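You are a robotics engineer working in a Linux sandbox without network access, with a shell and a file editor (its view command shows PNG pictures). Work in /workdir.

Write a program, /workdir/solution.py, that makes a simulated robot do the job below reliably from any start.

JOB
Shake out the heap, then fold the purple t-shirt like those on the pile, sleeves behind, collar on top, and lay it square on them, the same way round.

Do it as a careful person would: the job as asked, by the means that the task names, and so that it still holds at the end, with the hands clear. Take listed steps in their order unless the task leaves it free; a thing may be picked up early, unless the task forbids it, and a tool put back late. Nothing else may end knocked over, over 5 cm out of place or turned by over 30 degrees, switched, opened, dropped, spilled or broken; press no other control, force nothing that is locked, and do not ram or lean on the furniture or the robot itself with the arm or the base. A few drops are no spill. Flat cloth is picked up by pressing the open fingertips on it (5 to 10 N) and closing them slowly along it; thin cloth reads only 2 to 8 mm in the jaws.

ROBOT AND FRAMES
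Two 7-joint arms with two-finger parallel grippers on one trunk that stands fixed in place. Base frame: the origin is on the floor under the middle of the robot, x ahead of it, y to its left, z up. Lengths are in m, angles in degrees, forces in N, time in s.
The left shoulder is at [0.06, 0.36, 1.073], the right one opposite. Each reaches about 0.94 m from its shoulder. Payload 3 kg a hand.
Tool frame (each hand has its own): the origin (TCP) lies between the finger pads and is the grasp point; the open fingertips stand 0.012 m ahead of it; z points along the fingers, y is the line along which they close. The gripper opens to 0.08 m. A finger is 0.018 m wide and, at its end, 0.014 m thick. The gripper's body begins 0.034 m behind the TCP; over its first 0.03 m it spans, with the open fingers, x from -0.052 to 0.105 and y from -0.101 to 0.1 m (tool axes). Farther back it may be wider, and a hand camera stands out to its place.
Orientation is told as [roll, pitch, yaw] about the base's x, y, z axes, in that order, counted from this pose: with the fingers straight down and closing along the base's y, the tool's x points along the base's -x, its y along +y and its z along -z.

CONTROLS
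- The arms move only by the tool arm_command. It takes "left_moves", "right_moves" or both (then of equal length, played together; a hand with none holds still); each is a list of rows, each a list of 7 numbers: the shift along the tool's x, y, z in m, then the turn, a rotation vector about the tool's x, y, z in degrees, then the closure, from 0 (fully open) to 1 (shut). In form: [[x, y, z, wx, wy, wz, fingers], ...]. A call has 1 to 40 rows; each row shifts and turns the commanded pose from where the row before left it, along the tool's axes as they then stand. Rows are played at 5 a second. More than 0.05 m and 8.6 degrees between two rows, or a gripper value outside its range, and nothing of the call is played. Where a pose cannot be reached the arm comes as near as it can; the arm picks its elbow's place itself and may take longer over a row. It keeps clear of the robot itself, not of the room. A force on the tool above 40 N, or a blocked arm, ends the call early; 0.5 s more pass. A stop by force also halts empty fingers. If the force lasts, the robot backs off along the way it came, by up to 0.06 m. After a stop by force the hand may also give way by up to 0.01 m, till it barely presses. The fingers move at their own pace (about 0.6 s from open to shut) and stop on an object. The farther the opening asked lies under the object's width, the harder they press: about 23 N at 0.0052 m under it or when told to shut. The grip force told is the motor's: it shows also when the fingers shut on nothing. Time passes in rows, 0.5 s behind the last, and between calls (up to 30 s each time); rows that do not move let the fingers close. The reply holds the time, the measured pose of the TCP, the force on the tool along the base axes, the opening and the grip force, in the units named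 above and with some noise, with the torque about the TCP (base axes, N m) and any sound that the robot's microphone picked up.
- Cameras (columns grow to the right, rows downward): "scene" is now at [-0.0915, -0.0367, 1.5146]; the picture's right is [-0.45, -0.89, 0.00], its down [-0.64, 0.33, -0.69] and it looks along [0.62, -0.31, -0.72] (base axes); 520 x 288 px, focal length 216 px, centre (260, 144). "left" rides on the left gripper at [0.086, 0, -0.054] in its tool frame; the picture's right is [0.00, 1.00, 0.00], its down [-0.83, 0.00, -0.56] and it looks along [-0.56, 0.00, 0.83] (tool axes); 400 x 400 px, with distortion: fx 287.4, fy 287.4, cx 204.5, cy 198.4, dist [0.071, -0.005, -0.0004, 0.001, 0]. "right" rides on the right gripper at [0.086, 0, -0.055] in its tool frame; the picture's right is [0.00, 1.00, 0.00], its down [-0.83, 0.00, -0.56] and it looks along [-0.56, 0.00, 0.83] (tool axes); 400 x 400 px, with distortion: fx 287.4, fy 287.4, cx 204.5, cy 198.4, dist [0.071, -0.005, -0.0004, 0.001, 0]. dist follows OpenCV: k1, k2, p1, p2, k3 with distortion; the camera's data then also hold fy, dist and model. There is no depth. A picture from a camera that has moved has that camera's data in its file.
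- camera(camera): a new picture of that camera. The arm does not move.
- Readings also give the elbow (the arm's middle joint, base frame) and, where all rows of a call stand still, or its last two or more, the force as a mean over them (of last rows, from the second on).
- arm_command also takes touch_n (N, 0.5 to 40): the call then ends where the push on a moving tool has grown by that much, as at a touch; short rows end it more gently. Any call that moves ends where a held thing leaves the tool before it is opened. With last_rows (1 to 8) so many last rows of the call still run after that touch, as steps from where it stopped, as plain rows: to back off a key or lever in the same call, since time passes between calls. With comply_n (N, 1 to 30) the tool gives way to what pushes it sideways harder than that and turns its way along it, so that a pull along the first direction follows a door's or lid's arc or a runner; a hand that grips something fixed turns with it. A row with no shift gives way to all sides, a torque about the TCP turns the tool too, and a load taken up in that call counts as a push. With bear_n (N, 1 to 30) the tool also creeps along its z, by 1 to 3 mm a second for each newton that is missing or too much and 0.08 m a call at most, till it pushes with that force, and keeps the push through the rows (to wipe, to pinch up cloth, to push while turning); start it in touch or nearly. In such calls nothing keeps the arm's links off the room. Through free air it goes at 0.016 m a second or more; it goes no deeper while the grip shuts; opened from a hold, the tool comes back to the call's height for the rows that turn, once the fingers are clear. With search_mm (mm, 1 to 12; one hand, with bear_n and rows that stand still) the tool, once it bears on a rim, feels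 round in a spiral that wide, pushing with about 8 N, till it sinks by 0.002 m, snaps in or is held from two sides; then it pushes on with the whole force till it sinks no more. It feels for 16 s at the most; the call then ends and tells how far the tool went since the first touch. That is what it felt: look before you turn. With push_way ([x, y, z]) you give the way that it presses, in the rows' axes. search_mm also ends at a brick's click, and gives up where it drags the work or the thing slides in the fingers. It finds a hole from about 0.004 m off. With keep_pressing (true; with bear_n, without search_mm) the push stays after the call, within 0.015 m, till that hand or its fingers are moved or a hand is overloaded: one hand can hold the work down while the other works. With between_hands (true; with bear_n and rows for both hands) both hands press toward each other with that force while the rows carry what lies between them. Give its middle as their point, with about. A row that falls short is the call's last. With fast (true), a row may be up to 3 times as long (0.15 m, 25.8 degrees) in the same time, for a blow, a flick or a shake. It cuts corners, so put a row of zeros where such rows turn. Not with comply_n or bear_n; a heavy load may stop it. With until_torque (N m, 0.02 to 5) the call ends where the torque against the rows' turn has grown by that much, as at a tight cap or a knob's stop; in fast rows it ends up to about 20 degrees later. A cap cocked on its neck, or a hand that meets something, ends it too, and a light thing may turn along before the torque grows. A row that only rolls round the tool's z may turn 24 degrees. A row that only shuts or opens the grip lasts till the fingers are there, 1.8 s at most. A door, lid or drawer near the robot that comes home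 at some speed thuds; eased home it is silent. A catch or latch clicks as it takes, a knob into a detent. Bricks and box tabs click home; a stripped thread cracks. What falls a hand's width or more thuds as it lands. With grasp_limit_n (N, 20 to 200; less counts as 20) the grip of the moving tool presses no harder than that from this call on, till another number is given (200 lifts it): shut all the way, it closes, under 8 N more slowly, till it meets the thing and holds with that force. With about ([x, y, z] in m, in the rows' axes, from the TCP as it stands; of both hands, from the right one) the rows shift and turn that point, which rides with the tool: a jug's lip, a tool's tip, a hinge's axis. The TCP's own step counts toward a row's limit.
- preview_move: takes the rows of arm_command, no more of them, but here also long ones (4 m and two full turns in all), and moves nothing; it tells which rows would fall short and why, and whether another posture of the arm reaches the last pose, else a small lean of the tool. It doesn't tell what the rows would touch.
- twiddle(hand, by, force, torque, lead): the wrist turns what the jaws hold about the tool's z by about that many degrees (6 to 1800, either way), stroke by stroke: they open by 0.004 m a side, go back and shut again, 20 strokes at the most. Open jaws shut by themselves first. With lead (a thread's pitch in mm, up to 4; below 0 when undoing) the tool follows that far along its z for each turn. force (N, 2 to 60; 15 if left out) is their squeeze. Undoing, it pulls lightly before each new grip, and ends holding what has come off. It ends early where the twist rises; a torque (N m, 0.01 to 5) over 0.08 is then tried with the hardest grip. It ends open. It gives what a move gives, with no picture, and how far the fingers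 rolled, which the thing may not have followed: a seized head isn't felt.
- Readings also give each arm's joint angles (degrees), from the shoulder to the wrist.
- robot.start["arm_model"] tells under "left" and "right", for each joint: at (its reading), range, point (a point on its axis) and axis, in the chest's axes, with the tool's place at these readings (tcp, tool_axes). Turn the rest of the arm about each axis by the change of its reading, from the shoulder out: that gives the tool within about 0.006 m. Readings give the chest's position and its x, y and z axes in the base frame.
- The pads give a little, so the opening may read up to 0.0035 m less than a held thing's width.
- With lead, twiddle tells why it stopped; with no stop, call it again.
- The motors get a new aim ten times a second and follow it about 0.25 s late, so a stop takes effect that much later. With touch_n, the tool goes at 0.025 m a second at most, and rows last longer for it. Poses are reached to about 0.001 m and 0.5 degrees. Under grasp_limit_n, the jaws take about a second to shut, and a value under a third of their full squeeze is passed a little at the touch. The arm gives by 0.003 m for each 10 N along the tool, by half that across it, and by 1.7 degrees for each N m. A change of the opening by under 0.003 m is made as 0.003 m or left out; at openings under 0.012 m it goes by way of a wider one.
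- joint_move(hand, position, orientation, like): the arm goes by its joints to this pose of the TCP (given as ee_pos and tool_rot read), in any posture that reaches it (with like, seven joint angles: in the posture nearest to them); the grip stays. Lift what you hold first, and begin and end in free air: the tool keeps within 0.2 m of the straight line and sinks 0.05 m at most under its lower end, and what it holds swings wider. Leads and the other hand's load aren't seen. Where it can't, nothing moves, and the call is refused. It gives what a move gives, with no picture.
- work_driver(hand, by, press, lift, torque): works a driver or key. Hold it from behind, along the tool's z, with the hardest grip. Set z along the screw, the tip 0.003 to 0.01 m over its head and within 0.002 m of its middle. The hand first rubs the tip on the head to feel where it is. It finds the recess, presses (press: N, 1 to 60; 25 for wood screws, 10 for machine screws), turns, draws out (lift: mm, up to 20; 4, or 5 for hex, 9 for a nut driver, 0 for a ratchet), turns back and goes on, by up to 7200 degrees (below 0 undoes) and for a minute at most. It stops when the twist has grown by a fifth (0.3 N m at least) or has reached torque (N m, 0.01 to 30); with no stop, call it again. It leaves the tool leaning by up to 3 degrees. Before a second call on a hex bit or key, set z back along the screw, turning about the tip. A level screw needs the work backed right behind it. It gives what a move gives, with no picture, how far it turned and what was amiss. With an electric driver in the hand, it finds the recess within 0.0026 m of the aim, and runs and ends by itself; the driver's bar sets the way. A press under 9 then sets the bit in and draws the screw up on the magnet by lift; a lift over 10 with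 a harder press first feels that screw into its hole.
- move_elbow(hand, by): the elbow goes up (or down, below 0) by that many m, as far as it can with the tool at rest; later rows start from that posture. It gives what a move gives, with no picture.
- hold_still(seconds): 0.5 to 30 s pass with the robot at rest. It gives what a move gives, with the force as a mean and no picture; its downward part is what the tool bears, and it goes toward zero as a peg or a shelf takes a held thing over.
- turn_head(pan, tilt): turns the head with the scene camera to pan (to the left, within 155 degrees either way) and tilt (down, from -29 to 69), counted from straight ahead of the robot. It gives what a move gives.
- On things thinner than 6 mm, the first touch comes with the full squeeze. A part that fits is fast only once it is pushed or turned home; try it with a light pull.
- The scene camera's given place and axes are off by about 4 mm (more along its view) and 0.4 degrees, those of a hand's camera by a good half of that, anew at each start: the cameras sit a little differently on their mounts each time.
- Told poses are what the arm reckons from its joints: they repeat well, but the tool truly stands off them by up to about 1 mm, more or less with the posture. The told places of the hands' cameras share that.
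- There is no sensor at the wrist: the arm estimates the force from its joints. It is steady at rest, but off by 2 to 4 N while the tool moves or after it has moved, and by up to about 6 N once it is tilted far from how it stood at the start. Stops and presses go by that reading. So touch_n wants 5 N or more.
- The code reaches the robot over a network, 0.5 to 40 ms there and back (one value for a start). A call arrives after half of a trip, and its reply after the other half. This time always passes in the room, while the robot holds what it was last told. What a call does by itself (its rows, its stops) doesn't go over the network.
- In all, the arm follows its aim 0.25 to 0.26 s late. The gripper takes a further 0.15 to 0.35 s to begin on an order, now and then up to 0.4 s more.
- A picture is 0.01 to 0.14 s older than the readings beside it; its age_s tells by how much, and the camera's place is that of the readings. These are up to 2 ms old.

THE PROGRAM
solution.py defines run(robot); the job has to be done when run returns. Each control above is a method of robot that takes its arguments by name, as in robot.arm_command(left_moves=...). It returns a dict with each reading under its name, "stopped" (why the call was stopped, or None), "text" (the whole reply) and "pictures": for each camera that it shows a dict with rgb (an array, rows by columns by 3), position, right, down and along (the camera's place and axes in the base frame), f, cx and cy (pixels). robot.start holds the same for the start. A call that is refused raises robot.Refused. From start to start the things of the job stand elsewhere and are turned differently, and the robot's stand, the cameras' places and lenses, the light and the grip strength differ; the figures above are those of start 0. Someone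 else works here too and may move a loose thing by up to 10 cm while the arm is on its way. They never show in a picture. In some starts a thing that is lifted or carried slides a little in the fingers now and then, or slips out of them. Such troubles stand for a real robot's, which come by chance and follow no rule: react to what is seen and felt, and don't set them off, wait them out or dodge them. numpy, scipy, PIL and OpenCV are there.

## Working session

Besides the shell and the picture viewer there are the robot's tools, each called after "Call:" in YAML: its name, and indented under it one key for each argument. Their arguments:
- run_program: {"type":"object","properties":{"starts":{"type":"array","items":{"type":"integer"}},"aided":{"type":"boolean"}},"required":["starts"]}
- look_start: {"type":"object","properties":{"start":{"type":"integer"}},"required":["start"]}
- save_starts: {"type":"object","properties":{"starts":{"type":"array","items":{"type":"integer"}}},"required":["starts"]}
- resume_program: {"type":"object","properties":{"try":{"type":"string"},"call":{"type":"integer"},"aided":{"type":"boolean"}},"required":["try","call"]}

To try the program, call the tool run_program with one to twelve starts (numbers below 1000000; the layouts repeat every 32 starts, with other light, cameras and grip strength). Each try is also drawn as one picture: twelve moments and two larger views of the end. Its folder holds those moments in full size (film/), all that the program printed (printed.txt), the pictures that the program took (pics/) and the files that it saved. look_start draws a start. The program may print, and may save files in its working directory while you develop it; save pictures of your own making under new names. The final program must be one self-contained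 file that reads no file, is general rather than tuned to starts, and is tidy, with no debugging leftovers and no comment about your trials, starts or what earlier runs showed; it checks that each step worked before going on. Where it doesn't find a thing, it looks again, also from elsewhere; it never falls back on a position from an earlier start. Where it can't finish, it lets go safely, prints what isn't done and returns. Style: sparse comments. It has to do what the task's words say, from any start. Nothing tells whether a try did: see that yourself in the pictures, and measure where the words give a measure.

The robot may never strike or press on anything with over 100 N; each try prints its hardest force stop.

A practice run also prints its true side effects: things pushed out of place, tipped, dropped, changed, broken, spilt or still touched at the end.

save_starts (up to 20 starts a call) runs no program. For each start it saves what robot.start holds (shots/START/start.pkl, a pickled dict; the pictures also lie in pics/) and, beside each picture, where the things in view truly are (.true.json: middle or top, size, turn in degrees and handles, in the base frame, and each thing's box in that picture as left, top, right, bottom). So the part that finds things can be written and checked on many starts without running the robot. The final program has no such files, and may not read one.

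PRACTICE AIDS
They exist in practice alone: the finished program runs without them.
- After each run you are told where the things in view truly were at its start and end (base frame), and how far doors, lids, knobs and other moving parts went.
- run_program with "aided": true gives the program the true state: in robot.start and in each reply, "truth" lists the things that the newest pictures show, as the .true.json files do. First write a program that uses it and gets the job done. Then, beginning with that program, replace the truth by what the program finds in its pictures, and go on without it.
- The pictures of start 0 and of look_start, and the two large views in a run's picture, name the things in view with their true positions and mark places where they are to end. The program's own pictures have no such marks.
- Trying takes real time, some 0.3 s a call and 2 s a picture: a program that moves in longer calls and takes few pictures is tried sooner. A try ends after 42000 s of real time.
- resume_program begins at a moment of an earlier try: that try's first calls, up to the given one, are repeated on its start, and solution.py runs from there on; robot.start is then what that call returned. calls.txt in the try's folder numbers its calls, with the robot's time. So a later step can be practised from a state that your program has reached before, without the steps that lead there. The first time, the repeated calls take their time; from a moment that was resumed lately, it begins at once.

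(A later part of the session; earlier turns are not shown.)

```bash
cd /workdir && cat dev/base.py dev/vis.py
```

```text
"""Shakes out the purple t-shirt, folds it with the sleeves behind and lays it square on the pile, collar up."""
import contextlib

import cv2
import numpy as np
from scipy import ndimage, optimize
from scipy.spatial.transform import Rotation as Rot

HANDS = ("left", "right")
OTHER = {"left": "right", "right": "left"}
SIDE = {"left": 1.0, "right": -1.0}
SHOULDER = {h: np.array([0.06, 0.36 * SIDE[h], 1.073]) for h in HANDS}
DOWN = np.diag([-1.0, 1.0, -1.0])
UP = np.array([0.0, 0.0, 1.0])
TIP = 0.012
CELL = 0.002
REACH = 0.695
PATIENCE = 1300
PILE = np.array([0.345, 0.275])
BEND = (300, 260)
PALM = np.array([(x, y, -0.034) for x, side in ((-0.052, 0.025), (-0.03, 0.101), (0.03, 0.101), (0.07, 0.025), (0.105, 0.025))
                 for y in np.linspace(-side, side, 9)])


class Trouble(Exception):
    pass


def unit(v):
    v = np.asarray(v, float)
    return v / (np.linalg.norm(v) + 1e-12)


def at(xy, z):
    return np.array([xy[0], xy[1], z], float)


def way(degrees):
    return np.array([np.cos(np.radians(degrees)), np.sin(np.radians(degrees))])


def bearing(v):
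    return float(np.degrees(np.arctan2(v[1], v[0])))


def wrap(degrees):
    return (degrees + 180.0) % 360.0 - 180.0


def rpy(roll=0, pitch=0, yaw=0):
    return Rot.from_euler("xyz", [roll, pitch, yaw], degrees=True).as_matrix() @ DOWN


def aim(heading, tilt=0.0, roll=0.0):
    """Fingers raised by tilt from straight down toward heading, then rolled about themselves."""
    return Rot.from_euler("zyz", [roll, -tilt, heading], degrees=True).as_matrix() @ DOWN


def azimuth(hand, p):
    return bearing(np.asarray(p)[:2] - SHOULDER[hand][:2])


def stretch(hand, p, R):
    """Distance from the shoulder to the wrist for this pose of the tool."""
    v = np.asarray(p) - 0.207 * R[..., 2] - SHOULDER[hand]
    along = np.sum(v * R[..., 2], -1)
    return np.hypot(along, np.sqrt(abs(np.sum(v * v, -1) - along ** 2)) - 0.088)


def lean(hand, p, R, reach=REACH):
    """R, leant outward from the shoulder as little as brings p within reach."""
    if stretch(hand, p, R) <= reach:
        return R
    axis = at(way(azimuth(hand, p) - 90), 0)
    options = Rot.from_rotvec(np.radians(np.arange(110))[:, None] * axis).as_matrix() @ R
    lengths = stretch(hand, p, options)
    return options[np.argmax((lengths <= reach) | (np.diff(lengths, append=9) > -0.0003))]


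def wrist_turn(hand, p, heading):
    """How far this heading turns the last joint from the middle of its range."""
    return wrap(heading - azimuth(hand, p) + 45 * SIDE[hand])


def to_angles(hand, p, R):
    """The swing of the fingers from straight down (two numbers) and their heading, unwrapped for the wrist."""
    swing = unit(np.cross(-UP, R[:, 2])) * np.degrees(np.arccos(np.clip(-R[2, 2], -1, 1)))
    heading = bearing(-Rot.from_rotvec(-swing, degrees=True).apply(R[:, 0]))
    return at(swing, wrist_turn(hand, p, heading) + azimuth(hand, p) - 45 * SIDE[hand])


def from_angles(angles):
    return Rot.from_rotvec(at(angles, 0), degrees=True).as_matrix() @ aim(angles[2])


class Frame:
    """Level axes: the first runs along heading, the second to the right of it."""

    def __init__(self, origin, heading):
        self.origin, self.heading = np.asarray(origin, float)[:2], heading
        self.axes = np.array([way(heading), way(heading - 90)])

    def place(self, points):
        return self.origin + np.asarray(points, float) @ self.axes

    def local(self, points):
        return (np.asarray(points, float)[..., :2] - self.origin) @ self.axes.T


def project(pic, points):
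    d = np.asarray(points, float) - pic["position"]
    z = np.maximum(d @ pic["along"], 1e-3)
    x, y = d @ pic["right"] / z, d @ pic["down"] / z
    if "dist" in pic:
        k1, k2, p1, p2, _ = pic["dist"]
        r = np.minimum(x * x + y * y, 3.0)
        k = 1 + k1 * r + k2 * r * r
        x, y = x * k + 2 * p1 * x * y + p2 * (r + 2 * x * x), y * k + p1 * (r + 2 * y * y) + 2 * p2 * x * y
    return np.stack([pic["cx"] + pic["f"] * x, pic["cy"] + pic.get("fy", pic["f"]) * y], -1)


def channels(rgb):
    return np.moveaxis(cv2.GaussianBlur(rgb, (3, 3), 0).astype(np.float32) + 4, -1, 0)


def purple(rgb):
    r, g, b = channels(rgb)
    return (b > 1.13 * g) & (r > 0.98 * g) & (r < 1.15 * b)


def teal(rgb):
    r, g, b = channels(rgb)
    return (g > 1.4 * r) & (b > 1.2 * r)


def colour_cast(rgb):
    """How many pixels show the shirt, and the gains that give it its colour in white light."""
    r, g, b = channels(rgb)
    shirt = largest(ndimage.binary_opening((abs(np.log(r * b / g ** 2) - 0.8) < 0.45) & (r < 1.5 * b) & (b > 50), iterations=2))
    warmth = np.median((r / b)[shirt]) / 0.8 if shirt.any() else 1.0
    return shirt.sum(), (warmth ** -0.5, 1.0, warmth ** 0.5)


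def largest(mask):
    labels, n = ndimage.label(mask)
    if n == 0:
        return mask
    return labels == 1 + np.argmax(np.bincount(labels.ravel())[1:])


class Arms:
    def __init__(self, robot):
        self.robot = robot
        self.state = dict(robot.start)
        self.cast = dict.fromkeys((*HANDS, "scene"), (1500, (1.0, 1.0, 1.0)))
        self.closure = {h: 1.0 if self.width(h) < 0.025 else 1 - self.width(h) / 0.08 for h in HANDS}

    def note(self, reply):
        self.state.update(reply)
        return reply

    def pos(self, hand):
        return np.array(self.state[hand + "_ee_pos"], float)

    def rot(self, hand):
        return rpy(*self.state[hand + "_tool_rot"])

    def width(self, hand):
        return self.state[hand + "_width"]

    def span(self):
        return np.linalg.norm(self.pos("left") - self.pos("right"))

    def force(self, hand):
        return np.array(self.state[hand + "_contact_force"], float)

    def look(self, camera):
        pic = dict(self.note(self.robot.camera(camera=camera))["pictures"][camera])
        self.cast[camera] = max(self.cast[camera], colour_cast(pic["rgb"]))
        pic["rgb"] = np.minimum(pic["rgb"] * np.array(self.cast[camera][1]) + 0.5, 255).astype(np.uint8)
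        if camera in HANDS:
            pic["fingers"] = finger_corners(self.pos(camera), self.rot(camera), self.width(camera))
        return pic

    def play(self, tracks, **options):
        """Plays a list of (position, rotation, closure) for each hand, five a second, and checks the arrival."""
        rows = {}
        for hand, track in tracks.items():
            p, R = self.pos(hand), self.rot(hand)
            rows[hand] = []
            for q, S, closure in track:
                turn = Rot.from_matrix(R.T @ S).as_rotvec(degrees=True)
                rows[hand].append([*map(float, R.T @ (q - p)), *map(float, turn), float(np.clip(closure, 0, 1))])
                if np.linalg.norm(q - p) > 0.049 or np.linalg.norm(turn) > 8.5:
                    options["fast"] = True
                p, R = q, S
                self.closure[hand] = closure
        for i in range(0, len(next(iter(rows.values()))), 40):
            reply = self.note(self.robot.arm_command(**{h + "_moves": r[i:i + 40] for h, r in rows.items()}, **options))
            if "touch_n" in options:
                return reply
            if reply["stopped"]:
                raise Trouble(reply["stopped"])
            for hand, track in tracks.items():
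                miss = self.pos(hand) - track[:i + 40][-1][0]
                if np.linalg.norm(miss) > (0.05 if "bear_n" in options else 0.025):
                    raise Trouble(f"the {hand} hand fell short")
        return reply

    def path(self, *legs, **options):
        """Each leg gives (position, rotation, closure) for its hands; what is left out stays."""
        hands = [h for h in HANDS if any(h in leg for leg in legs)]
        now = {h: (self.pos(h), self.rot(h), self.closure[h]) for h in hands}
        tracks = {h: [] for h in hands}
        for leg in legs:
            count, ends = leg.get("rows", 1), {}
            for h in hands:
                goal = [old if new is None else new for old, new in zip(now[h], [*leg.get(h, ()), None, None, None])]
                ends[h] = [np.r_[p, to_angles(h, p, R), c] for p, R, c in (now[h], goal)]
                change = ends[h][1] - ends[h][0]
                count = max(count, 5 * np.linalg.norm(change[:3]) / leg.get("speed", 0.4),
                            5 * np.linalg.norm(change[3:6]) / leg.get("spin", 75.0))
            share = np.linspace(0, 1, int(np.ceil(count)) + 1)[1:]
            eased = share - leg.get("ease", 0.6) * np.sin(2 * np.pi * share) / (2 * np.pi)
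            for h, (first, last) in ends.items():
                tracks[h] += [(v[:3], lean(h, v[:3], from_angles(v[3:6]), REACH + 0.012), v[6])
                              for v in first + eased[:, None] * (last - first)]
                now[h] = tracks[h][-1]
        return self.play(tracks, **options)

    def raise_elbows(self):
        """Brings back an elbow that has swung out to the side."""
        for hand in HANDS:
            wrist = self.pos(hand) - 0.207 * self.rot(hand)[:, 2]
            if abs((self.state[hand + "_elbow"] - SHOULDER[hand])[:2] @ way(azimuth(hand, wrist) + 90)) > 0.09:
                with contextlib.suppress(self.robot.Refused):
                    self.note(self.robot.move_elbow(hand=hand, by=0.3))

    def repose(self, hand, p, R, swing=0):
        """Goes to a pose by the joints, in the arm's plain posture with the upper arm twisted outward by swing."""
        angles = self.state[hand + "_joint angles"]
        like = [-SIDE[hand] * azimuth(hand, p) - swing, 0, swing, angles[3], 0, max(angles[5], 40),
                SIDE[hand] * wrist_turn(hand, p, to_angles(hand, p, R)[2]) - 45]
        orientation = Rot.from_matrix(R @ DOWN).as_euler("xyz", degrees=True)
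        with contextlib.suppress(self.robot.Refused):
            dbg("repose", hand, angles, like)  #D
            self.note(self.robot.joint_move(hand=hand, position=p.tolist(), orientation=orientation.tolist(), like=[*map(float, like)]))

    def unwind(self, hand, swing=0, slack=22):
        angles = self.state[hand + "_joint angles"]
        if abs(angles[2] - swing) > slack or abs(angles[4]) > 110:
            self.repose(hand, self.pos(hand), self.rot(hand), swing)

    def move(self, **leg):
        return self.path(leg)

    def grip(self, hands, closures, **options):
        """Steps the fingers through the closures; the tool rocks a little so that no row waits for them."""
        return self.play({h: [(self.pos(h) + 0.001 * self.rot(h)[:, 0] * ((i + 1) % 2), self.rot(h), c)
                              for i, c in enumerate(closures)] for h in hands}, **options)


class Sheet:
    """A picture redrawn on a plane: cell (row, column) lies at origin + (row * rows + column * columns) * CELL."""

    def __init__(self, pic, origin, rows, columns, size):
        self.origin, self.axes = np.asarray(origin, float), np.array([rows, columns], float)
        cells = np.moveaxis(np.indices([int(s / CELL) for s in size]), 0, -1)
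        self.uv = project(pic, self.place(cells)).astype(np.float32)
        self.rgb = self.draw(pic["rgb"])
        self.seen = self.draw(clear_view(pic).astype(np.uint8) * 255) > 250

    def draw(self, image):
        return cv2.remap(image, self.uv[..., 0], self.uv[..., 1], cv2.INTER_LINEAR)

    def place(self, cells):
        return self.origin + np.asarray(cells) * CELL @ self.axes

    def cell(self, points):
        points = np.asarray(points, float)
        n = points.shape[-1]
        return (points - self.origin[:n]) @ self.axes[:, :n].T / CELL

    def points(self, mask):
        return self.place(np.argwhere(mask))

    def outline(self, mask):
        contours = cv2.findContours(mask.astype(np.uint8), cv2.RETR_EXTERNAL, cv2.CHAIN_APPROX_NONE)[0]
        return self.place(max(contours, key=len)[:, 0, ::-1])

    def sample(self, image, points):
        return ndimage.map_coordinates(image.astype(np.float32), np.moveaxis(self.cell(points), -1, 0), order=1, mode="nearest")


def clear_view(pic):
    seen = np.ones(pic["rgb"].shape[:2], np.uint8)
    seen[:3], seen[-3:], seen[:, :3], seen[:, -3:] = 0, 0, 0, 0
    for corners in pic.get("fingers", ()):
        cv2.fillConvexPoly(seen, cv2.convexHull(project(pic, corners).astype(np.int32)), 0)
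    return seen > 0


def finger_corners(p, R, width):
    shape = np.array([(x, y, z) for x in (-0.012, 0.012) for z, ys in ((0.015, (-0.003, 0.017)), (-0.036, (0.003, 0.04)))
                      for y in ys]) + [0, width / 2, 0]
    return [p + (shape * [1, s, 1]) @ R.T for s in (1, -1)]


def from_above(pic, z):
    return Sheet(pic, [1.15, 0.45, z], [-1, 0, 0], [0, -1, 0], (0.9, 1.6))


def fit_box(points, heading):
    """The tightest rectangle: a frame in its middle, turned as nearly to heading as it goes, and its size in that."""
    middle, _, angle = cv2.minAreaRect((points[:, :2] * 1000).astype(np.float32))
    box = Frame(np.array(middle) / 1000, heading + wrap(4 * (angle - heading)) / 4)
    return box, np.ptp(box.local(points), axis=0)


def overhang(points, size):
    """How far each point lies beyond the four edges of a rectangle around the origin, the lower edges first."""
    return np.c_[-points, points] - np.tile(size / 2, 2)


def find_table(pic, z):
    """The frame at the table's front left corner."""
    sheet = from_above(pic, z)
    tone = cv2.GaussianBlur(np.log(sheet.rgb.astype(np.float32) + 20), (0, 0), 1.5)
    step = np.hypot(*np.gradient(tone, axis=(0, 1))).max(-1)
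    plain = ndimage.binary_erosion(sheet.seen & (step < 0.036), iterations=8)
    labels = ndimage.label(plain)[0]
    ahead = sheet.place(np.moveaxis(np.indices(plain.shape), 0, -1))
    inner = labels[plain & (ahead[..., 0] > 0.52) & (ahead[..., 1] < 0.1) & ~purple(sheet.rgb)]
    if len(inner) < 1000:
        return None
    top = labels == np.argmax(np.bincount(inner))
    border = top & ~ndimage.binary_erosion(top) & ndimage.binary_erosion(sheet.seen, iterations=14)
    normals = np.stack(np.gradient(ndimage.gaussian_filter(top.astype(np.float32), 3)), -1)[border]
    rim = sheet.points(border)[:, :2]
    best = None
    for heading in np.arange(-15, 15.1, 0.25):
        votes, corner = [], np.zeros(2)
        for outward in (way(heading + 180), way(heading + 90)):
            facing = normals @ outward > 0.9 * np.linalg.norm(normals, axis=1)
            counts, edges = np.histogram(rim[facing] @ outward, np.arange(-1, 1, CELL))
            counts = ndimage.gaussian_filter1d(counts.astype(float), 1.0)
            votes.append(counts.max())
            corner += outward * (edges[np.argmax(counts)] + 11 * CELL)
        if best is None or sum(votes) > sum(best[0]):
            best = votes, corner, heading
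    return Frame(*best[1:]) if min(best[0]) > 10 else None


def pile_mask(sheet, topped):
    """The yellow shirt on the pile, and the purple one once the pile is topped with it."""
    r, g, b = np.moveaxis(np.log(cv2.GaussianBlur(sheet.rgb, (0, 0), 1.0).astype(np.float32) + 8), -1, 0)
    light = sheet.seen & (r > g - 0.25) & (g > b) & (g > np.median(g[sheet.seen]) - 0.4)
    if not light.any():
        return light
    yellow = 2 * g - r - b
    yellow = (yellow - np.percentile(yellow[light], 35)) * light
    mask = yellow > np.clip(0.5 * cv2.blur(yellow, (31, 31)).max(), 0.25 if topped else 0.08, 0.4)
    if topped:
        mask = ndimage.binary_closing(mask | sheet.seen & purple(sheet.rgb), iterations=3)
    return largest(ndimage.binary_opening(ndimage.binary_fill_holes(mask), iterations=3))


def find_pile(pic, z, heading, topped=False):
    sheet = from_above(pic, z)
    mask = pile_mask(sheet, topped)
    if mask.sum() * CELL ** 2 < 0.065:
        return None
    pile, size = fit_box(sheet.outline(mask), heading)
    if size[0] < PILE.mean() < size[1]:
        pile, size = Frame(pile.origin, pile.heading + (90 if pile.heading < 45 else -90)), size[::-1]
    dbg("pile", pile, size)  #D
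    return pile if abs(size - PILE).max() < (0.08 if topped else 0.03) else None
```

```bash
cd /workdir && cat dev/shirt.py dev/pile.py dev/dbg.py
```

```text
# The flat shirt, as (across from its middle line, up from its hem).
HEM, CUFF, NECK = np.array([0.233, 0.0]), np.array([0.345, 0.522]), np.array([0.074, 0.672])
HALF = np.array([HEM, (0.233, 0.395), (0.275, 0.378), CUFF, (0.088, 0.654), NECK, (0.04, 0.652)])
PATTERN = np.vstack([HALF, HALF[::-1] * [-1, 1]])
RIM = np.vstack([np.linspace(p, q, int(np.linalg.norm(q - p) / 0.02), endpoint=False)
                 for p, q in zip(PATTERN, np.roll(PATTERN, -1, 0))])
FOLD = 0.13
STRIP, PACKET = np.array([0.278, 0.67]), np.array([0.28, 0.358])
COLLAR, COLLAR_TIPS = 0.193, 0.013
INSET = 0.016
STATIONS = np.arange(0.1, 0.61, 0.05)
READY, DIAGONAL, CUFFS = ("hem", "shoulder"), ("hem", "far cuff"), ("cuff", "cuff")
# The hanging shirt by what the left and the right hand hold: their span, then its depth every 5 cm across, in cm.
OUTLINES = [
    (READY, 61, 16, 43, 43, 43, 43, 43, 42, 42, 44, 50, 53, 53, 44),
    (DIAGONAL, 79, 10, 16, 21, 42, 42, 41, 40, 38, 35, 32, 24, 17, 7),
    (DIAGONAL, 75, 10, 16, 22, 43, 43, 43, 42, 41, 39, 38, 33, 29, 20),
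    (DIAGONAL, 72, 12, 38, 38, 37, 37, 37, 36, 35, 33, 29, 26, 19, 11),
    (CUFFS, 68, 7, 17, 50, 51, 51, 51, 51, 51, 51, 51, 50, 17, 7),
    (("side", "far cuff"), 68, 16, 23, 28, 48, 49, 48, 47, 45, 43, 40, 33, 27, 13),
    (("hem", "cuff"), 56, 43, 44, 45, 46, 47, 50, 51, 59, 60, 58, 42, 4, 0),
    (("hem", "neck"), 69, 16, 32, 36, 39, 38, 35, 33, 31, 29, 26, 27, 28, 27),
    (("hem", "far shoulder"), 74, 10, 18, 24, 31, 33, 34, 35, 34, 32, 29, 27, 24, 19),
    (("hem", "hem"), 42, 0, 0, 53, 55, 61, 61, 60, 61, 61, 55, 53, 0, 0),
    (("twist", "twist"), 74, 12, 18, 23, 27, 30, 30, 29, 24, 19, 15, 11, 9, 6),
]
# For a hold: the hand that moves on to a hanging corner, how far to the right that is sought, and the hold this gives.
NEXT_CORNER = {
    CUFFS: ("left", -0.8, DIAGONAL),
    ("hem", "cuff"): ("right", 0.0, DIAGONAL),
    ("far cuff", "hem"): ("right", 0.2, CUFFS),
    ("far cuff", "side"): ("right", 0.2, CUFFS),
    ("side", "far cuff"): ("left", -0.2, CUFFS),
}
# From other holds the right hand begins anew, best at a cuff, which is sought so far to the right.
FREE_CUFF = {("hem", "neck"): 0.6, ("hem", "far shoulder"): 0.4, ("hem", "hem"): 1.0,
             ("far shoulder", "hem"): -0.4, ("shoulder", "hem"): -0.3}


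def upright(pic, a, b):
    """The picture on the upright plane through a and b; columns run from a toward b."""
    along = unit(at(b - a, 0))
    return Sheet(pic, (a + b) / 2 - 0.55 * along, -UP, along, (0.9, 1.1))


def cloth(sheet):
    mask = largest(ndimage.binary_opening(purple(sheet.rgb) & sheet.seen, iterations=2))
    if mask.sum() * CELL ** 2 < 0.003:
        raise Trouble("the shirt is not in view")
    return mask


def inside(sheet, inset):
    """The shirt's points that lie at least inset within its outline."""
    points = sheet.points(ndimage.distance_transform_edt(ndimage.binary_fill_holes(cloth(sheet))) * CELL > inset)
    if len(points) * CELL ** 2 < 0.01:
        raise Trouble("the shirt lies crumpled")
    return points


def far_edge(inner):
    return np.array([inner[abs(inner[:, 1] - v) < 0.02, 0].max(initial=0) + INSET for v in STATIONS])


def find_print(sheet, heading):
    """The frame at the foot of the print, whose second axis runs toward the hem, and whether a pleat hides part of it."""
    mask, (_, green, blue) = cloth(sheet), channels(sheet.rgb)
    enclosed = ndimage.binary_fill_holes(ndimage.binary_closing(largest(purple(sheet.rgb) & sheet.seen), iterations=3))
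    points = sheet.points(enclosed & ~mask & (green > 1.3 * np.median(green[mask])) & (blue > 0.72 * green))
    if len(points) * CELL ** 2 < 0.001:
        raise Trouble("the shirt's front does not show")
    points = points[np.linalg.norm(points - np.median(points, 0), axis=1) < 0.115]
    box, size = fit_box(points, heading)
    foot = Frame(box.place([0, size[1] / 2]), box.heading)
    across, along = foot.local(points).T
    return foot, max(along[abs(across - u) < 0.008].min(initial=0) for u in (-0.06, 0.06)) > -0.085


def neat(outline):
    """Whether this outline, in axes across and along the pile, has the pile's edges and a straight collar in its middle."""
    beyond = overhang(outline, PACKET)
    edges = np.array([np.percentile([-1, *beyond[beyond.argmax(1) == side, side]], 70) for side in range(4)])
    jut = (beyond.max(0) - np.maximum(edges, 0)).max()
    edges[1] += COLLAR_TIPS
    across = outline[:, 0] - (edges[2] - edges[0]) / 2
    tips = [np.argmin(outline[:, 1] + (abs(across - u) > 0.05)) for u in (-NECK[0], NECK[0])]
    slant = bearing(outline[tips[1]] - outline[tips[0]])
    dbg("judge", edges, jut, slant, across[tips].mean())  #D
    return max(*abs(edges), *abs(edges[:2] + edges[2:]), abs(across[tips].mean())) < 0.022 and jut < 0.015 and abs(slant) < 7.5


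def best_corner(sheet, merit):
    """The point of the shirt's outline, and the way inward there, that merit(points, inward, sharpness) likes best."""
    mask = ndimage.binary_fill_holes(cloth(sheet))
    points = sheet.outline(mask)[:, :2]
    points = points[sheet.sample(ndimage.binary_erosion(sheet.seen, iterations=6), points) > 0.5]
    if not len(points):
        raise Trouble("no edge of the shirt is in view")
    soft = cv2.GaussianBlur(mask.astype(np.float32), (0, 0), 0.016 / CELL)
    inward = np.stack([sheet.sample(g, points) for g in np.gradient(soft)], -1) @ sheet.axes[:, :2]
    inward /= np.linalg.norm(inward, axis=1, keepdims=True) + 1e-9
    best = np.argmax(merit(points, inward, 2 - 4 * sheet.sample(soft, points)))
    return points[best], inward[best]


class Hang:
    """The outline of a shirt that hangs taut between the hands, as (right of their middle, below them)."""

    def __init__(self, mask, span):
        self.points, self.span = np.argwhere(ndimage.binary_fill_holes(mask))[:, ::-1] * CELL - [0.55, 0], span

    def corner(self, sideways=0.0):
        low = self.points[self.points[:, 1] > 0.45 * self.points[:, 1].max()]
        return low[np.argmax(low @ [sideways, 1])]

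    def hold(self, expected=None):
        """What the left and the right hand have hold of, if the outline tells."""
        outline = [self.span, *(self.points[abs(self.points[:, 0] - x) < 0.012, 1].max(initial=0) for x in np.linspace(-0.3, 0.3, 13))]
        misfit, hold = min((np.minimum(abs(np.r_[span, depths[::turn]] / 100 - outline), 0.12).mean() - 0.008 * (hold[::turn] == expected),
                            hold[::turn]) for hold, span, *depths in OUTLINES for turn in (1, -1))
        dbg("hang", self.span, misfit, hold)  #D
        return hold if misfit < 0.064 else None


def fit_pattern(sheet, mask, guess, rim):
    """The frame near guess that puts these pattern points on the outline, and each one's distance outside it."""
    outside = (ndimage.distance_transform_edt(~mask) - ndimage.distance_transform_edt(mask)) * CELL

    def frame(v):
        return Frame(guess.origin + v[:2], guess.heading + 100 * v[2])

    def misses(v):
        return sheet.sample(outside, frame(v).place(rim))

    fits = [optimize.least_squares(misses, [x, y, 0], bounds=(-0.14, 0.14), loss="cauchy", f_scale=0.005, max_nfev=30)
            for x in (-0.02, 0.02) for y in (-0.03, 0.02, 0.07)]
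    best = min(fits, key=lambda fit: fit.cost)
    return frame(best.x), best.fun


def pushed(middle, heading, side, length, bend):
    """The pile after a push toward side (counted from its heading) along an arc of bend degrees a metre."""
    turn = length * bend
    return middle + length * np.sinc(turn / 360) * way(heading + side + turn / 2), heading + turn


def push_point(middle, heading, side, bend, gap):
    """Where the fingers stand for that push: the tighter the arc, the farther from the middle of the edge."""
    depth, width = (np.where(side % 180 == turn, *PILE) for turn in (0, 90))
    aside = np.clip(bend / 2500, 0.065 - width / 2, width / 2 - 0.065)
    return middle - (depth / 2 + 0.016 + gap) * way(heading + side) + aside * way(heading + side - 90)


def pile_miss(middle, heading, goal):
    """How far the pile's ends are from goal's; the collar's end counts most."""
    collar, fold = (np.linalg.norm((middle + u * way(heading)).T - goal.place([u, 0]), axis=-1) for u in (0.19, -0.19))
    return 0.75 * collar + 0.25 * fold


def plan_pushes(pile, goal, table, fence):
    """Up to three pushes (side, length, bend) toward goal that stay in reach, on the table and right of fence."""
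    def pushes(plans):
        return [(90 * np.round(side) % 360, length * (length > 0.006), bend * np.where(np.round(side) % 2, *BEND))
                for side, length, bend in plans]

    def cost(plans):
        middle, heading, total = pile.origin[:, None], pile.heading, 0
        for side, length, bend in pushes(plans):
            for share in (0, 0.5, 1):
                pose = pushed(middle, heading, side, share * length, bend)
                fingers = push_point(*pose, side, bend, 0.035 * (share == 0)).T
                depth, across = table.local(pose[0].T).T
                left = across - [0.14, 0.18] @ abs(way(pose[1] - table.heading))
                reach = np.linalg.norm(fingers - SHOULDER["right"][:2], axis=1)
                beyond = [reach - 0.8, 0.335 - reach, fence + 0.06 - table.local(fingers)[:, 1]]
                beyond += [0.085 - depth, depth - 0.37, fence - left] if share else []
                total += (length > 0) * (0.0007 + 3 * np.maximum(beyond, 0).sum(0))
            middle, heading = pose
            total += length * (0.01 + (bend / 2500) ** 2)
        return total + pile_miss(middle, heading, goal)

    random = np.random.default_rng(0)
    plans = random.uniform([[0], [0], [-1]], [[4], [0.6], [1]], (3, 3, 6000)) ** [[1], [2], [1]]
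    for scatter in np.geomspace(0.3, 0.01, 40):
        best = plans[..., np.argsort(cost(plans))[:200]]
        change = random.normal(0, [[0.25], [0.2 * scatter], [2 * scatter]], (3, 3, 3000))
        plans = np.dstack([best, np.clip(best.repeat(15, -1) + change, [[-9], [0], [-1]], [[9], [0.4], [1]])])
    return [tuple(map(float, push)) for push in pushes(best[..., 0]) if push[1]]


import sys, time
LOG = open("trace.txt", "w")
def _f(x):
    if isinstance(x, Frame): return "Frame(%s,%.1f)" % (_f(x.origin), x.heading)
    if isinstance(x, dict): return "{" + ",".join("%s:%s" % (k, _f(v)) for k, v in x.items()) + "}"
    if isinstance(x, (list, tuple, np.ndarray)): return "[" + ",".join(map(_f, x)) + "]"
    return "%.4g" % round(x, 4) if isinstance(x, (float, np.floating)) else str(x)
def dbg(*a):
    print("#", *map(_f, a), file=LOG, flush=True)
LAST = []
def snap(sheet):
    im = sheet.rgb[..., ::-1].copy(); im[~sheet.seen] //= 3
    LAST[:] = [sheet, im, "v%03d.jpg" % CALLS[0]]
    cv2.imwrite(LAST[2], im, [cv2.IMWRITE_JPEG_QUALITY, 95])
def mark(points, r=4):
    if not LAST: return
    for c in LAST[0].cell(np.array(points)[:, :2]): cv2.circle(LAST[1], (int(c[1]), int(c[0])), r, (0, 255, 0) if r > 1 else (0, 0, 255), 1)
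    cv2.imwrite(LAST[2], LAST[1], [cv2.IMWRITE_JPEG_QUALITY, 95])
_note = Arms.note
CALLS = [0]
def _noted(self, reply):
    _note(self, reply); CALLS[0] += 1
    f, names = sys._getframe(1), []
    while f and f.f_code.co_name != "run":
        if f.f_code.co_name not in ("play", "path", "move", "<listcomp>"): names.append(f.f_code.co_name)
        f = f.f_back
    s = self.state
    if reply.get("pictures") and names[0] == "look":
        print("%d %.1f %s %s" % (CALLS[0], s["time"], "<".join(names[:3]), list(reply["pictures"])), file=LOG)
        for x in reply.get("truth", []):
            if "purple" in x["name"]: print("    T", _f(x.get("own_corners")), _f(x.get("neck")), x.get("lies_open"), file=LOG)
            if "folded" in x["name"] and set(names) & {"see_pile"}: print("    P", x["name"][7], x["centre"], x["yaw"] + 90, file=LOG)
    else:
        print("%d %.1f %s" % (CALLS[0], s["time"], "<".join(names[:3])), time.strftime("%H:%M:%S"), reply.get("stopped") or "", file=LOG)
        for h in HANDS:
            print("    " + h[0], _f(s[h + "_ee_pos"]), _f(np.round(s[h + "_tool_rot"])), "F", _f(s[h + "_contact_force"]), "w", s[h + "_width"], s[h + "_grip_force"], "e", _f(np.round(s[h + "_elbow"], 2)), "q", _f(np.round(s[h + "_joint angles"])), file=LOG)
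        for l in s["text"].split("\n"):
            if l and not l.startswith(("left_", "right_", "chest", "head", "time", "taken", "left joints allow", "right joints allow", "stopped")): print("    !", l, file=LOG)
    LOG.flush()
    return reply
Arms.note = _noted
```

```bash
cd /workdir && sed -n 1,370p dev/job.py
```

```text
class Bench(Arms):
    """The arms at the table: looking at it, and taking hold of cloth."""

    def __init__(self, robot):
        super().__init__(robot)
        self.top = self.table = self.hem_line = self.pile = self.home = self.sheet = None
        self.fetched = self.topped = self.stacked = False
        self.ledge = dict.fromkeys((0, 90, 180, 270), 0.0)

    def spot(self, depth, across, height):
        return at(self.table.place([depth, across]), self.top + height)

    def lack(self, p, R):
        """How much room the hand's body lacks to the table, the pile and the bedpost beside the table's corner."""
        points = p + PALM @ R.T
        (depth, across), height = self.table.local(points).T, points[:, 2] - self.top
        post = np.linalg.norm([depth - 0.047, across + 0.06, np.maximum(height - 0.046, 0)], axis=0) - 0.032
        height -= self.over_pile(points, 0.02) * (0.034 + 0.015 * self.topped)
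        return max(0.007 - post.min(), 0.012 - np.maximum(height, -depth).min(), 0)

    def over_pile(self, points, margin):
        return (abs(self.pile.local(points)) < PILE / 2 + margin).all(-1)

    def pose(self, hand, p, heading, tilt=0.0):
        R = lean(hand, p, aim(heading, tilt))
        p = at(p, max(p[2], self.top + 0.018 + 0.036 * abs(R[2, 1])))
        while self.lack(p, R) > 0:
            p = p + UP * 0.003
        return p, R

    def rest(self, hand):
        return self.spot(0.02, 0.3 - 0.38 * SIDE[hand], 0.3), aim(-50 * SIDE[hand]), 0.0

    def pair(self, depth, across, height, span, tilt=25):
        return {h: self.pose(h, self.spot(depth, across - SIDE[h] * span / 2, height), self.table.heading - 60 * SIDE[h], tilt)
                for h in HANDS}

    def view(self, *hands, height=0.004):
        """The table as these hands' cameras show it, each place taken from the nearest that sees it."""
        sheets = [from_above(self.look(h), self.top + height) for h in hands]
        sheet = self.sheet = sheets[0]
        places = sheet.place(np.moveaxis(np.indices(sheet.seen.shape), 0, -1))
        far = [np.linalg.norm(places - self.pos(h), axis=-1) + 9 * ~s.seen for h, s in zip(hands, sheets)]
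        sheet.rgb = np.choose(np.argmin(far, 0)[..., None], [s.rgb for s in sheets])
        sheet.seen = (np.min(far, 0) < 9) & (self.table.local(places)[..., 0] < 0.57)
        snap(sheet)  #D
        return sheet

    def unjam(self):
        """Brings an arm that has run into the end of a joint's range to rest."""
        for hand in HANDS:
            if abs(np.transpose(self.robot.start["arm_model"][hand]["range"]) - self.state[hand + "_joint angles"]).min() < 3:
                dbg("TROUBLE jam", hand)  #D
                with contextlib.suppress(Trouble):
                    if self.holds(OTHER[hand]):
                        self.release(hand)
                    self.path({hand: (self.pos(hand) + UP * 0.1,)})
                if self.pos(hand)[2] > self.top + 0.12:
                    self.repose(hand, *self.rest(hand)[:2])

    def overview(self, left=0.14, right=0.58, height=0.004, swing=0):
        apart = {h: (self.pos(h) + [0, 0.09 * SIDE[h], 0.06],) for h in HANDS if self.span() < 0.33}
        poses = {h: (self.spot(0.1, across, 0.45), aim(self.table.heading, -8), 0.0) for h, across in zip(HANDS, (left, right))}
        try:
            self.path(apart, poses)
        except Trouble:
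            self.unjam()
            self.path(poses)
        self.unwind("left")
        self.unwind("right", swing)
        return self.view(*HANDS, height=height)

    def search(self, hand, find, poses, name):
        for pose in poses:
            if np.linalg.norm(self.pos(hand) - pose[0]) > 0.01:
                self.move(**{hand: (*pose, 0.0)})
                self.unwind(hand)
            pic = self.look(hand)
            found = find(pic)
            if found:
                return found, pic
        raise Trouble(f"the {name} is not in view")

    def survey(self):
        """Finds the table's corner, its height by touch, and the pile."""
        lefts = [([x, y, 1.2], aim(0, -15)) for x, y in ((0.45, 0.04), (0.5, 0.14), (0.42, -0.04))]
        rights = [([x, y, z], aim(0, -15)) for x, y, z in ((0.58, -0.64, 1.2), (0.62, -0.8, 1.3), (0.62, -0.5, 1.3))]
        self.move(left=lefts[0], right=rights[0])
        self.table, pic = self.search("left", lambda pic: find_table(pic, 0.745), lefts, "table")
        self.move(left=(at(self.table.place([0.08, 0.1]), 0.79), aim(0)))
        self.path(dict(left=(self.pos("left") - UP * 0.06,), speed=0.012, ease=0), touch_n=5)
        self.top = self.pos("left")[2] - TIP - 0.0007 + 0.0003 * self.force("left")[2]
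        self.move(left=(self.pos("left") + UP * 0.12,))
        self.table = find_table(pic, self.top) or self.table
        self.hem_line = max(0.035, self.table.local([0.7, 0.12])[1])
        self.pile = self.home = self.search("right", lambda pic: find_pile(pic, self.top + 0.036, 0), rights, "pile")[0]
        self.note(self.robot.turn_head(pan=-12, tilt=28))
        dbg("survey", self.top, self.table, self.home)  #D

    def stance(self, hand, p, heading, freedom=30, tilt=0):
        """The rotation for a pinch at p: closing across heading as nearly as reach allows, both fingertips level."""
        def cost(option):
            flip, turn, slant = option
            R = aim(heading + flip + turn, slant)
            return (2000 * (max(stretch(hand, p, R) - REACH, 0) + self.lack(p, R)) + abs(turn) / 3 + abs(slant - tilt) / 4
                    + flip / 12 + 3 * max(abs(wrist_turn(hand, p, heading + flip + turn)) - 138, 0))

        flip, turn, slant = min(((f, t, s) for f in (0, 180) for t in range(-freedom, freedom + 1, 15)
                                 for s in range(-36, 19, 6)), key=cost)
        return aim(heading + flip + turn, slant)

    def pinch(self, goals, opening=0.055, thickness=0.004):
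        """Presses the open fingertips down and closes them along the cloth; goals gives each hand its stance."""
        closure = 1 - opening / 0.08
        turned = {h: self.stance(h, at(point, self.top + TIP + max(thickness - 0.01, 0)), *rest) for h, (point, *rest) in goals.items()}
        low = {h: at(goals[h][0], self.top + thickness + 0.009 * abs(R[2, 0])) - TIP * R[:, 2] for h, R in turned.items()}
        span = np.linalg.norm(low["left"] - low["right"]) if len(low) == 2 else 1
        mark([g[0] for g in goals.values()])  #D
        if span < 0.215:
            raise Trouble("the cloth is too narrow for both hands")
        self.path({h: (low[h] + [0, 0.09 * SIDE[h], 0.16], R, closure) for h, R in turned.items() if span < 0.33},
                  {h: (low[h] + UP * 0.066, R, closure) for h, R in turned.items()} | {"speed": 0.2 if span < 0.33 else 0.4},
                  {h: (low[h] + UP * 0.002,) for h in goals} | {"speed": 0.12})
        self.gather(goals, closure, thickness, 6)
        empty = [h for h in goals if not self.holds(h)]
        if empty:
            dbg("TROUBLE second pinch", empty)  #D
            middle = self.sheet.points(cloth(self.sheet)).mean(0)
            again = {h: low[h] + 0.012 * unit(at(middle - low[h], 0)) for h in empty}
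            self.path({h: (low[h] + UP * 0.015,) for h in empty}, {h: (again[h] + UP * 0.02, None, closure) for h in empty},
                      {"rows": 3}, {h: (again[h],) for h in empty} | {"speed": 0.05})
            self.gather(empty, closure, thickness + 0.012, 9)
        self.check(*goals)

    def gather(self, hands, closure, thickness, force):
        try:
            self.grip(hands, [*[closure] * round(1 + 250 * thickness), *np.arange(closure, 0.85, 0.09), 1, 1, 1], bear_n=force)
        except Trouble:
            self.path({h: (self.pos(h) + UP * 0.003,) for h in hands})
        if min(self.state[h + "_grip_force"] for h in hands) < 5:
            self.path({h: (self.pos(h) + UP * 0.008,) for h in hands} | {"rows": 4, "ease": 0})

    def holds(self, hand):
        return 0.001 <= self.width(hand) < 0.03 and self.closure[hand] == 1

    def check(self, *hands):
        for hand in hands:
            if not self.holds(hand):
                raise Trouble(f"the {hand} hand holds nothing")

    def release(self, *hands, rise=0.08):
        self.path({h: (self.pos(h) + UP * 0.002, None, 0.5) for h in hands},
                  {h: (self.pos(h) + UP * 0.01,) for h in hands} | {"rows": 3, "ease": 0},
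                  {h: (self.pos(h) + UP * (rise if self.pos(h)[2] < self.top + 0.3 else 0.01),) for h in hands} | {"speed": 0.2})

    def hoist(self, hand, depth, across):
        """The legs that lift the shirt clear of the table with one hand."""
        top = self.spot(depth, across, 0.85)
        return [{h: (at(self.pos(h), max(self.pos(h)[2], self.top + 0.13)),) for h in HANDS} | {"ease": 0.2},
                {hand: self.pose(hand, top, azimuth(hand, top), 40), OTHER[hand]: self.rest(OTHER[hand])}]

    def set_down(self, hand):
        low = self.spot(0.22, 0.3, 0.13)
        self.path(*self.hoist(hand, 0.17, 0.24), {hand: self.pose(hand, low, azimuth(hand, low), 10), "speed": 0.25})
        self.release(hand)


class PileWork(Bench):
    """The pile lies out of the left hand's reach, so it is slid to where it is needed and back."""

    def above(self, place):
        """Poses from which the right hand's camera looks down on a place, the nearest first."""
        heading, distance = azimuth("right", place), np.linalg.norm(place - SHOULDER["right"][:2])
        for height in (0.38, 0.5, 0.62):
            back = max(0.15 * height, distance - 0.85 + 0.45 * height)
            yield at(place - back * way(heading), self.top + height), aim(heading, bearing([height, back + 0.07]) - 34)

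    def see_pile(self, near):
        level = self.top + 0.036 + 0.012 * self.topped
        dbg("expect", near)  #D
        places = near.origin, self.pile.origin, self.table.place([0.22, 0.4]), self.home.origin
        poses = [pose for place in places for pose in self.above(place)]
        self.pile = self.search("right", lambda pic: find_pile(pic, level, near.heading, self.topped), poses, "pile")[0]

    def push(self, side, length, bend):
        """Pushes the pile along an arc with the open fingers and sees where it went."""
        course = [pushed(self.pile.origin, self.pile.heading, side, run, bend)
                  for run in np.linspace(0, length, int(length * (1 + abs(bend) / 500) / 0.022) + 2)]
        flip = any(abs(wrist_turn("right", push_point(*pose, side, bend, 0), pose[1] + side)) > 148 for pose in course)
        tilt = 14 if self.topped else 7 if flip or side == 0 else 0
        low, rise = 0.0045, 0.001

        def leg(pose, gap, height, **pace):
            tips = at(push_point(*pose, side, bend, gap + self.ledge[side]), self.top + height)
            R = lean("right", tips + UP * TIP, aim(pose[1] + side + 180 * flip, -tilt if flip else tilt), REACH + 0.008)
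            return {"right": (tips - TIP * R[:, 2] + UP * 0.054 * abs(R[2, 1]), R, 0.0)} | pace

        # The pads rise as they push, so that their friction does not jam the pile on the table.
        legs = [leg(course[0], 0.035, 0.11), leg(course[0], 0.035, 0.048, speed=0.15), leg(course[0], 0.035, low, speed=0.045, ease=0)]
        for i in range(0, len(course) - 1, 6):
            stroke = course[i:i + 7]
            legs += [leg(pose, 0, low + rise * j, speed=0.07, ease=0) for j, pose in enumerate(stroke)]
            legs += [leg(stroke[-1], 0.015, low + rise * len(stroke)), leg(stroke[-1], 0.015, low, rows=2)]
        try:
            self.path(*legs[:-1], leg(course[-1], 0.03, 0.02), leg(course[-1], 0.035, 0.13))
        except Trouble:
            back = self.pos("right") - at(0.015 * way(course[len(course) // 2][1] + side), 0)
            self.path({"right": (back,)}, {"right": (back + UP * 0.12,)})
            return self.see_pile(Frame(*course[len(course) // 2]))
        middle, heading = course[-1]
        self.see_pile(Frame(middle, heading))
        if abs(self.pile.heading - heading) < 4:
            self.ledge[side] += np.clip((self.pile.origin - middle) @ way(heading + side), -0.008, 0.03)

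    def drag(self, goal):
        """Draws the pile's middle toward goal with the fingertips pressed on its top."""
        step = at(goal - self.pile.origin, 0)
        p = at(self.pile.origin + 0.05 * way(self.table.heading + 90), self.top + 0.04 + TIP)
        R = self.stance("right", p, azimuth("right", p))
        self.path({"right": (p + UP * 0.06, R, 0.0)}, {"right": (p + UP * 0.01,), "speed": 0.1})
        self.path({"right": (p - UP * 0.01,), "speed": 0.012, "ease": 0}, touch_n=5)
        with contextlib.suppress(Trouble):
            self.path({"rows": 3}, {"right": (self.pos("right") + step,), "speed": 0.06}, bear_n=14)
        self.move(right=(self.pos("right") + UP * 0.06,))
        self.see_pile(Frame(goal, self.pile.heading))

    def slide_pile(self, goal, near, fence=0.0):
        """Pushes the pile to goal; a long last push ends short, to be finished after a look."""
        for _ in range(9):
            miss = pile_miss(self.pile.origin, self.pile.heading, goal)
            plan = plan_pushes(self.pile, goal, self.table, fence) if miss > near else []
            dbg("plan", miss, plan)  #D
            if not plan:
                break
            side, length, bend = plan[0]
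            self.push(side, length - 0.03 * (len(plan) == 1 and length > 0.08), bend)
        return pile_miss(self.pile.origin, self.pile.heading, goal)

    def park_pile(self):
        """Makes room for the length of the shirt."""
        for _ in range(3):
            corners = self.pile.place(PILE / 2 * [[1, -1], [-1, -1]])
            lack = self.hem_line + 0.755 - self.table.local(corners)[:, 1].min()
            if lack < 0.02:
                return
            turn = np.clip(min(self.table.heading, 0) - self.pile.heading, -100 * lack, 100 * lack)
            length = lack - 0.002 * abs(turn)
            self.push(270, length, turn / length)

    def fetch_pile(self, goal, fence):
        """Draws the pile near, turns it by pushing its near end, and pushes it the rest of the way."""
        left = self.pile
        self.see_pile(left)
        if np.linalg.norm(self.pile.origin - left.origin) > 0.035:
            self.home = Frame(self.home.origin + self.pile.origin - left.origin, self.home.heading)
        self.fetched = True
        for _ in range(9):
            turn = goal.heading - self.pile.heading
            staging = self.table.place([0.125, self.table.local(goal.origin)[1] + 0.05 + 0.003 * max(turn, 0)])
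            if np.linalg.norm(self.pile.origin - staging) > 0.07:
                self.drag(staging)
            elif turn > 12:
                self.push(0, turn / BEND[1], BEND[1])
            elif self.slide_pile(goal, 0.007, fence) < 0.015:
                return
            else:
                self.drag(staging)
        raise Trouble("the pile would not come within reach of both hands")

    def square_pile(self):
        """Pushes the yellow shirt back where it has slid off the one below."""
        for _ in range(4):
            sheet = self.view("right", height=0.018)
            below = teal(sheet.rgb) & sheet.seen
            below &= largest(ndimage.binary_dilation(below | pile_mask(sheet, False), iterations=2))
            out = overhang(self.pile.local(sheet.points(ndimage.binary_opening(below, iterations=2))), PILE).max(0, initial=0)
            dbg("square", out)  #D
            if out.max() < 0.025:
                return
            self.push((180, 90, 0, 270)[np.argmax(out)], out.max(), 0)

    def return_pile(self):
        """Pushes the pile home; from beyond its place it has to be drawn."""
        self.see_pile(self.pile)
        if not self.topped:
            self.square_pile()
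        if self.home.local(self.pile.origin).max() > 0.03 and not self.topped:
            self.drag(self.home.place([-0.01, -0.01]))
        if self.slide_pile(self.home, 0.014) > 0.035:
            raise Trouble("the pile is not back in its place")
        self.fetched = False


class Opening(PileWork):
    """From the heap to a hold by one hem corner and the shoulder above it."""

    def pick_up(self, hand):
        """Takes the heap by its top, or a shirt that lies flatter by a corner."""
        sheet = self.overview()
        mask = ndimage.binary_fill_holes(cloth(sheet))
        middle = sheet.place(np.unravel_index(np.argmax(ndimage.distance_transform_edt(mask)), mask.shape))[:2]
        aside = {OTHER[hand]: self.rest(OTHER[hand])}
        if mask.sum() * CELL ** 2 < 0.08 and not self.over_pile(middle, 0.07):
            self.path(aside | {hand: self.pose(hand, at(middle, self.top + 0.16), 0) + (0.0,)},
                      {hand: self.pose(hand, at(middle, self.top + 0.042), 0), "speed": 0.2})
            self.grip([hand], [0.4, 1, 1, 1, 1, 1])
            if self.holds(hand):
                return
            sheet = self.overview()

        def merit(p, inward, sharp):
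            depth, across = self.table.local(p).T
            handy = (np.linalg.norm(p - SHOULDER[hand][:2], axis=1) < 0.78) & (depth > 0.02) & (across > 0.1)
            return np.linalg.norm(p - middle, axis=1) + 0.04 * sharp + 2 * handy - self.over_pile(p, 0.06)

        tip, inward = best_corner(sheet, merit)
        raised = self.over_pile(tip, 0.06)
        self.path(aside)
        self.pinch({hand: (tip + (0.07 if raised else 0.03) * inward, bearing(inward))}, 0.07, 0.06 if raised else 0.008)

    def shake(self):
        """Lifts the shirt in the right hand, shakes it and tells how far it hangs down."""
        legs = self.hoist("right", 0.15, 0.27)
        top = legs[-1]["right"][0]
        self.path(*legs, *[dict(right=(top - UP * dip,), speed=0.6, ease=0) for dip in (0.11, 0, 0.11, 0)], dict(rows=2))
        self.check("right")
        sheet = upright(self.look("scene"), top + [0, 0.1, 0], top - [0, 0.1, 0])
        dbg("length", min(top[2] - sheet.points(cloth(sheet))[:, 2].min(), 0.83))  #D
        return min(top[2] - sheet.points(cloth(sheet))[:, 2].min(), 0.83)

    def take_tail(self, hand, length):
        """Trails the lowest end of the hanging shirt on the table and pinches that."""
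        toward = self.table.heading - 90
        start = self.table.place([0.15, 0.11 if hand == "left" else 0.16])
        end = start + min(length, 0.4) * way(toward)
        watch = {hand: (at(start + 0.05 * way(toward), self.top + 0.27), aim(toward if hand == "left" else 0, -8), 0.0)}
        trail = dict(right=self.pose("right", at(end, self.top + max(length - 0.19, 0.15)), azimuth("right", end), 20), speed=0.25)
        self.path(dict(right=self.pose("right", at(start, self.top + length + 0.05), azimuth("right", start), 30), speed=0.3),
                  watch | trail)
        if hand == "right":
            self.path(dict(right=(at(end, self.top + 0.2), aim(0))), dict(right=(at(end, self.top + 0.21), None, 0.0), rows=4), watch)
        self.unwind(hand, slack=60)
        tip, inward = best_corner(self.view(hand), lambda p, inward, sharp: 0.04 * sharp - p @ way(toward))
        self.pinch({hand: (tip + 0.02 * inward, toward + np.clip(wrap(bearing(inward) - toward), -45, 45), 45)})

    def spread(self, span, widest):
        """Holds the shirt up, shakes it and draws it taut."""
        low = min(self.pos(h)[2] for h in HANDS)
        jolts = [self.pair(0.1, 0.32, height, span) | {"speed": 0.6, "ease": 0} for height in (0.64, 0.74)]
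        self.path({h: (self.pos(h) + UP * 0.12,) for h in HANDS if self.pos(h)[2] < low + 0.05} | {"speed": 0.22, "ease": 0.4},
                  self.pair(0.1, 0.32, 0.74, span), *jolts, {"rows": 2})
        self.raise_elbows()
        while True:
            self.check(*HANDS)
            mask = cloth(upright(self.look("scene"), self.pos("left"), self.pos("right")))
            sag = np.argmax(mask[:, 265:285].any(1)) * CELL
            pull = (self.force("left") - self.force("right"))[:2] @ self.table.axes[1] / 2
            dbg("spread", span, sag, pull)  #D
            if sag < 0.014 or pull > 3.0 or span > widest - 0.005:
                return Hang(mask, span)
            span = min(span + np.clip(0.7 * sag, 0.015, 0.04), widest)
            self.path(self.pair(0.1, 0.32, 0.74, span) | {"speed": 0.15, "rows": 3})

    def watch(self, hand, goal, alone=False):
        """Lets go with this hand, or with both if it is to work alone, and looks at a place with its camera."""
        self.release(*(HANDS if alone else [hand]), rise=0.04)
        heading = np.clip(azimuth(hand, goal), -35, 35)
        aside = {OTHER[hand]: self.rest(OTHER[hand])} if alone else {}
```

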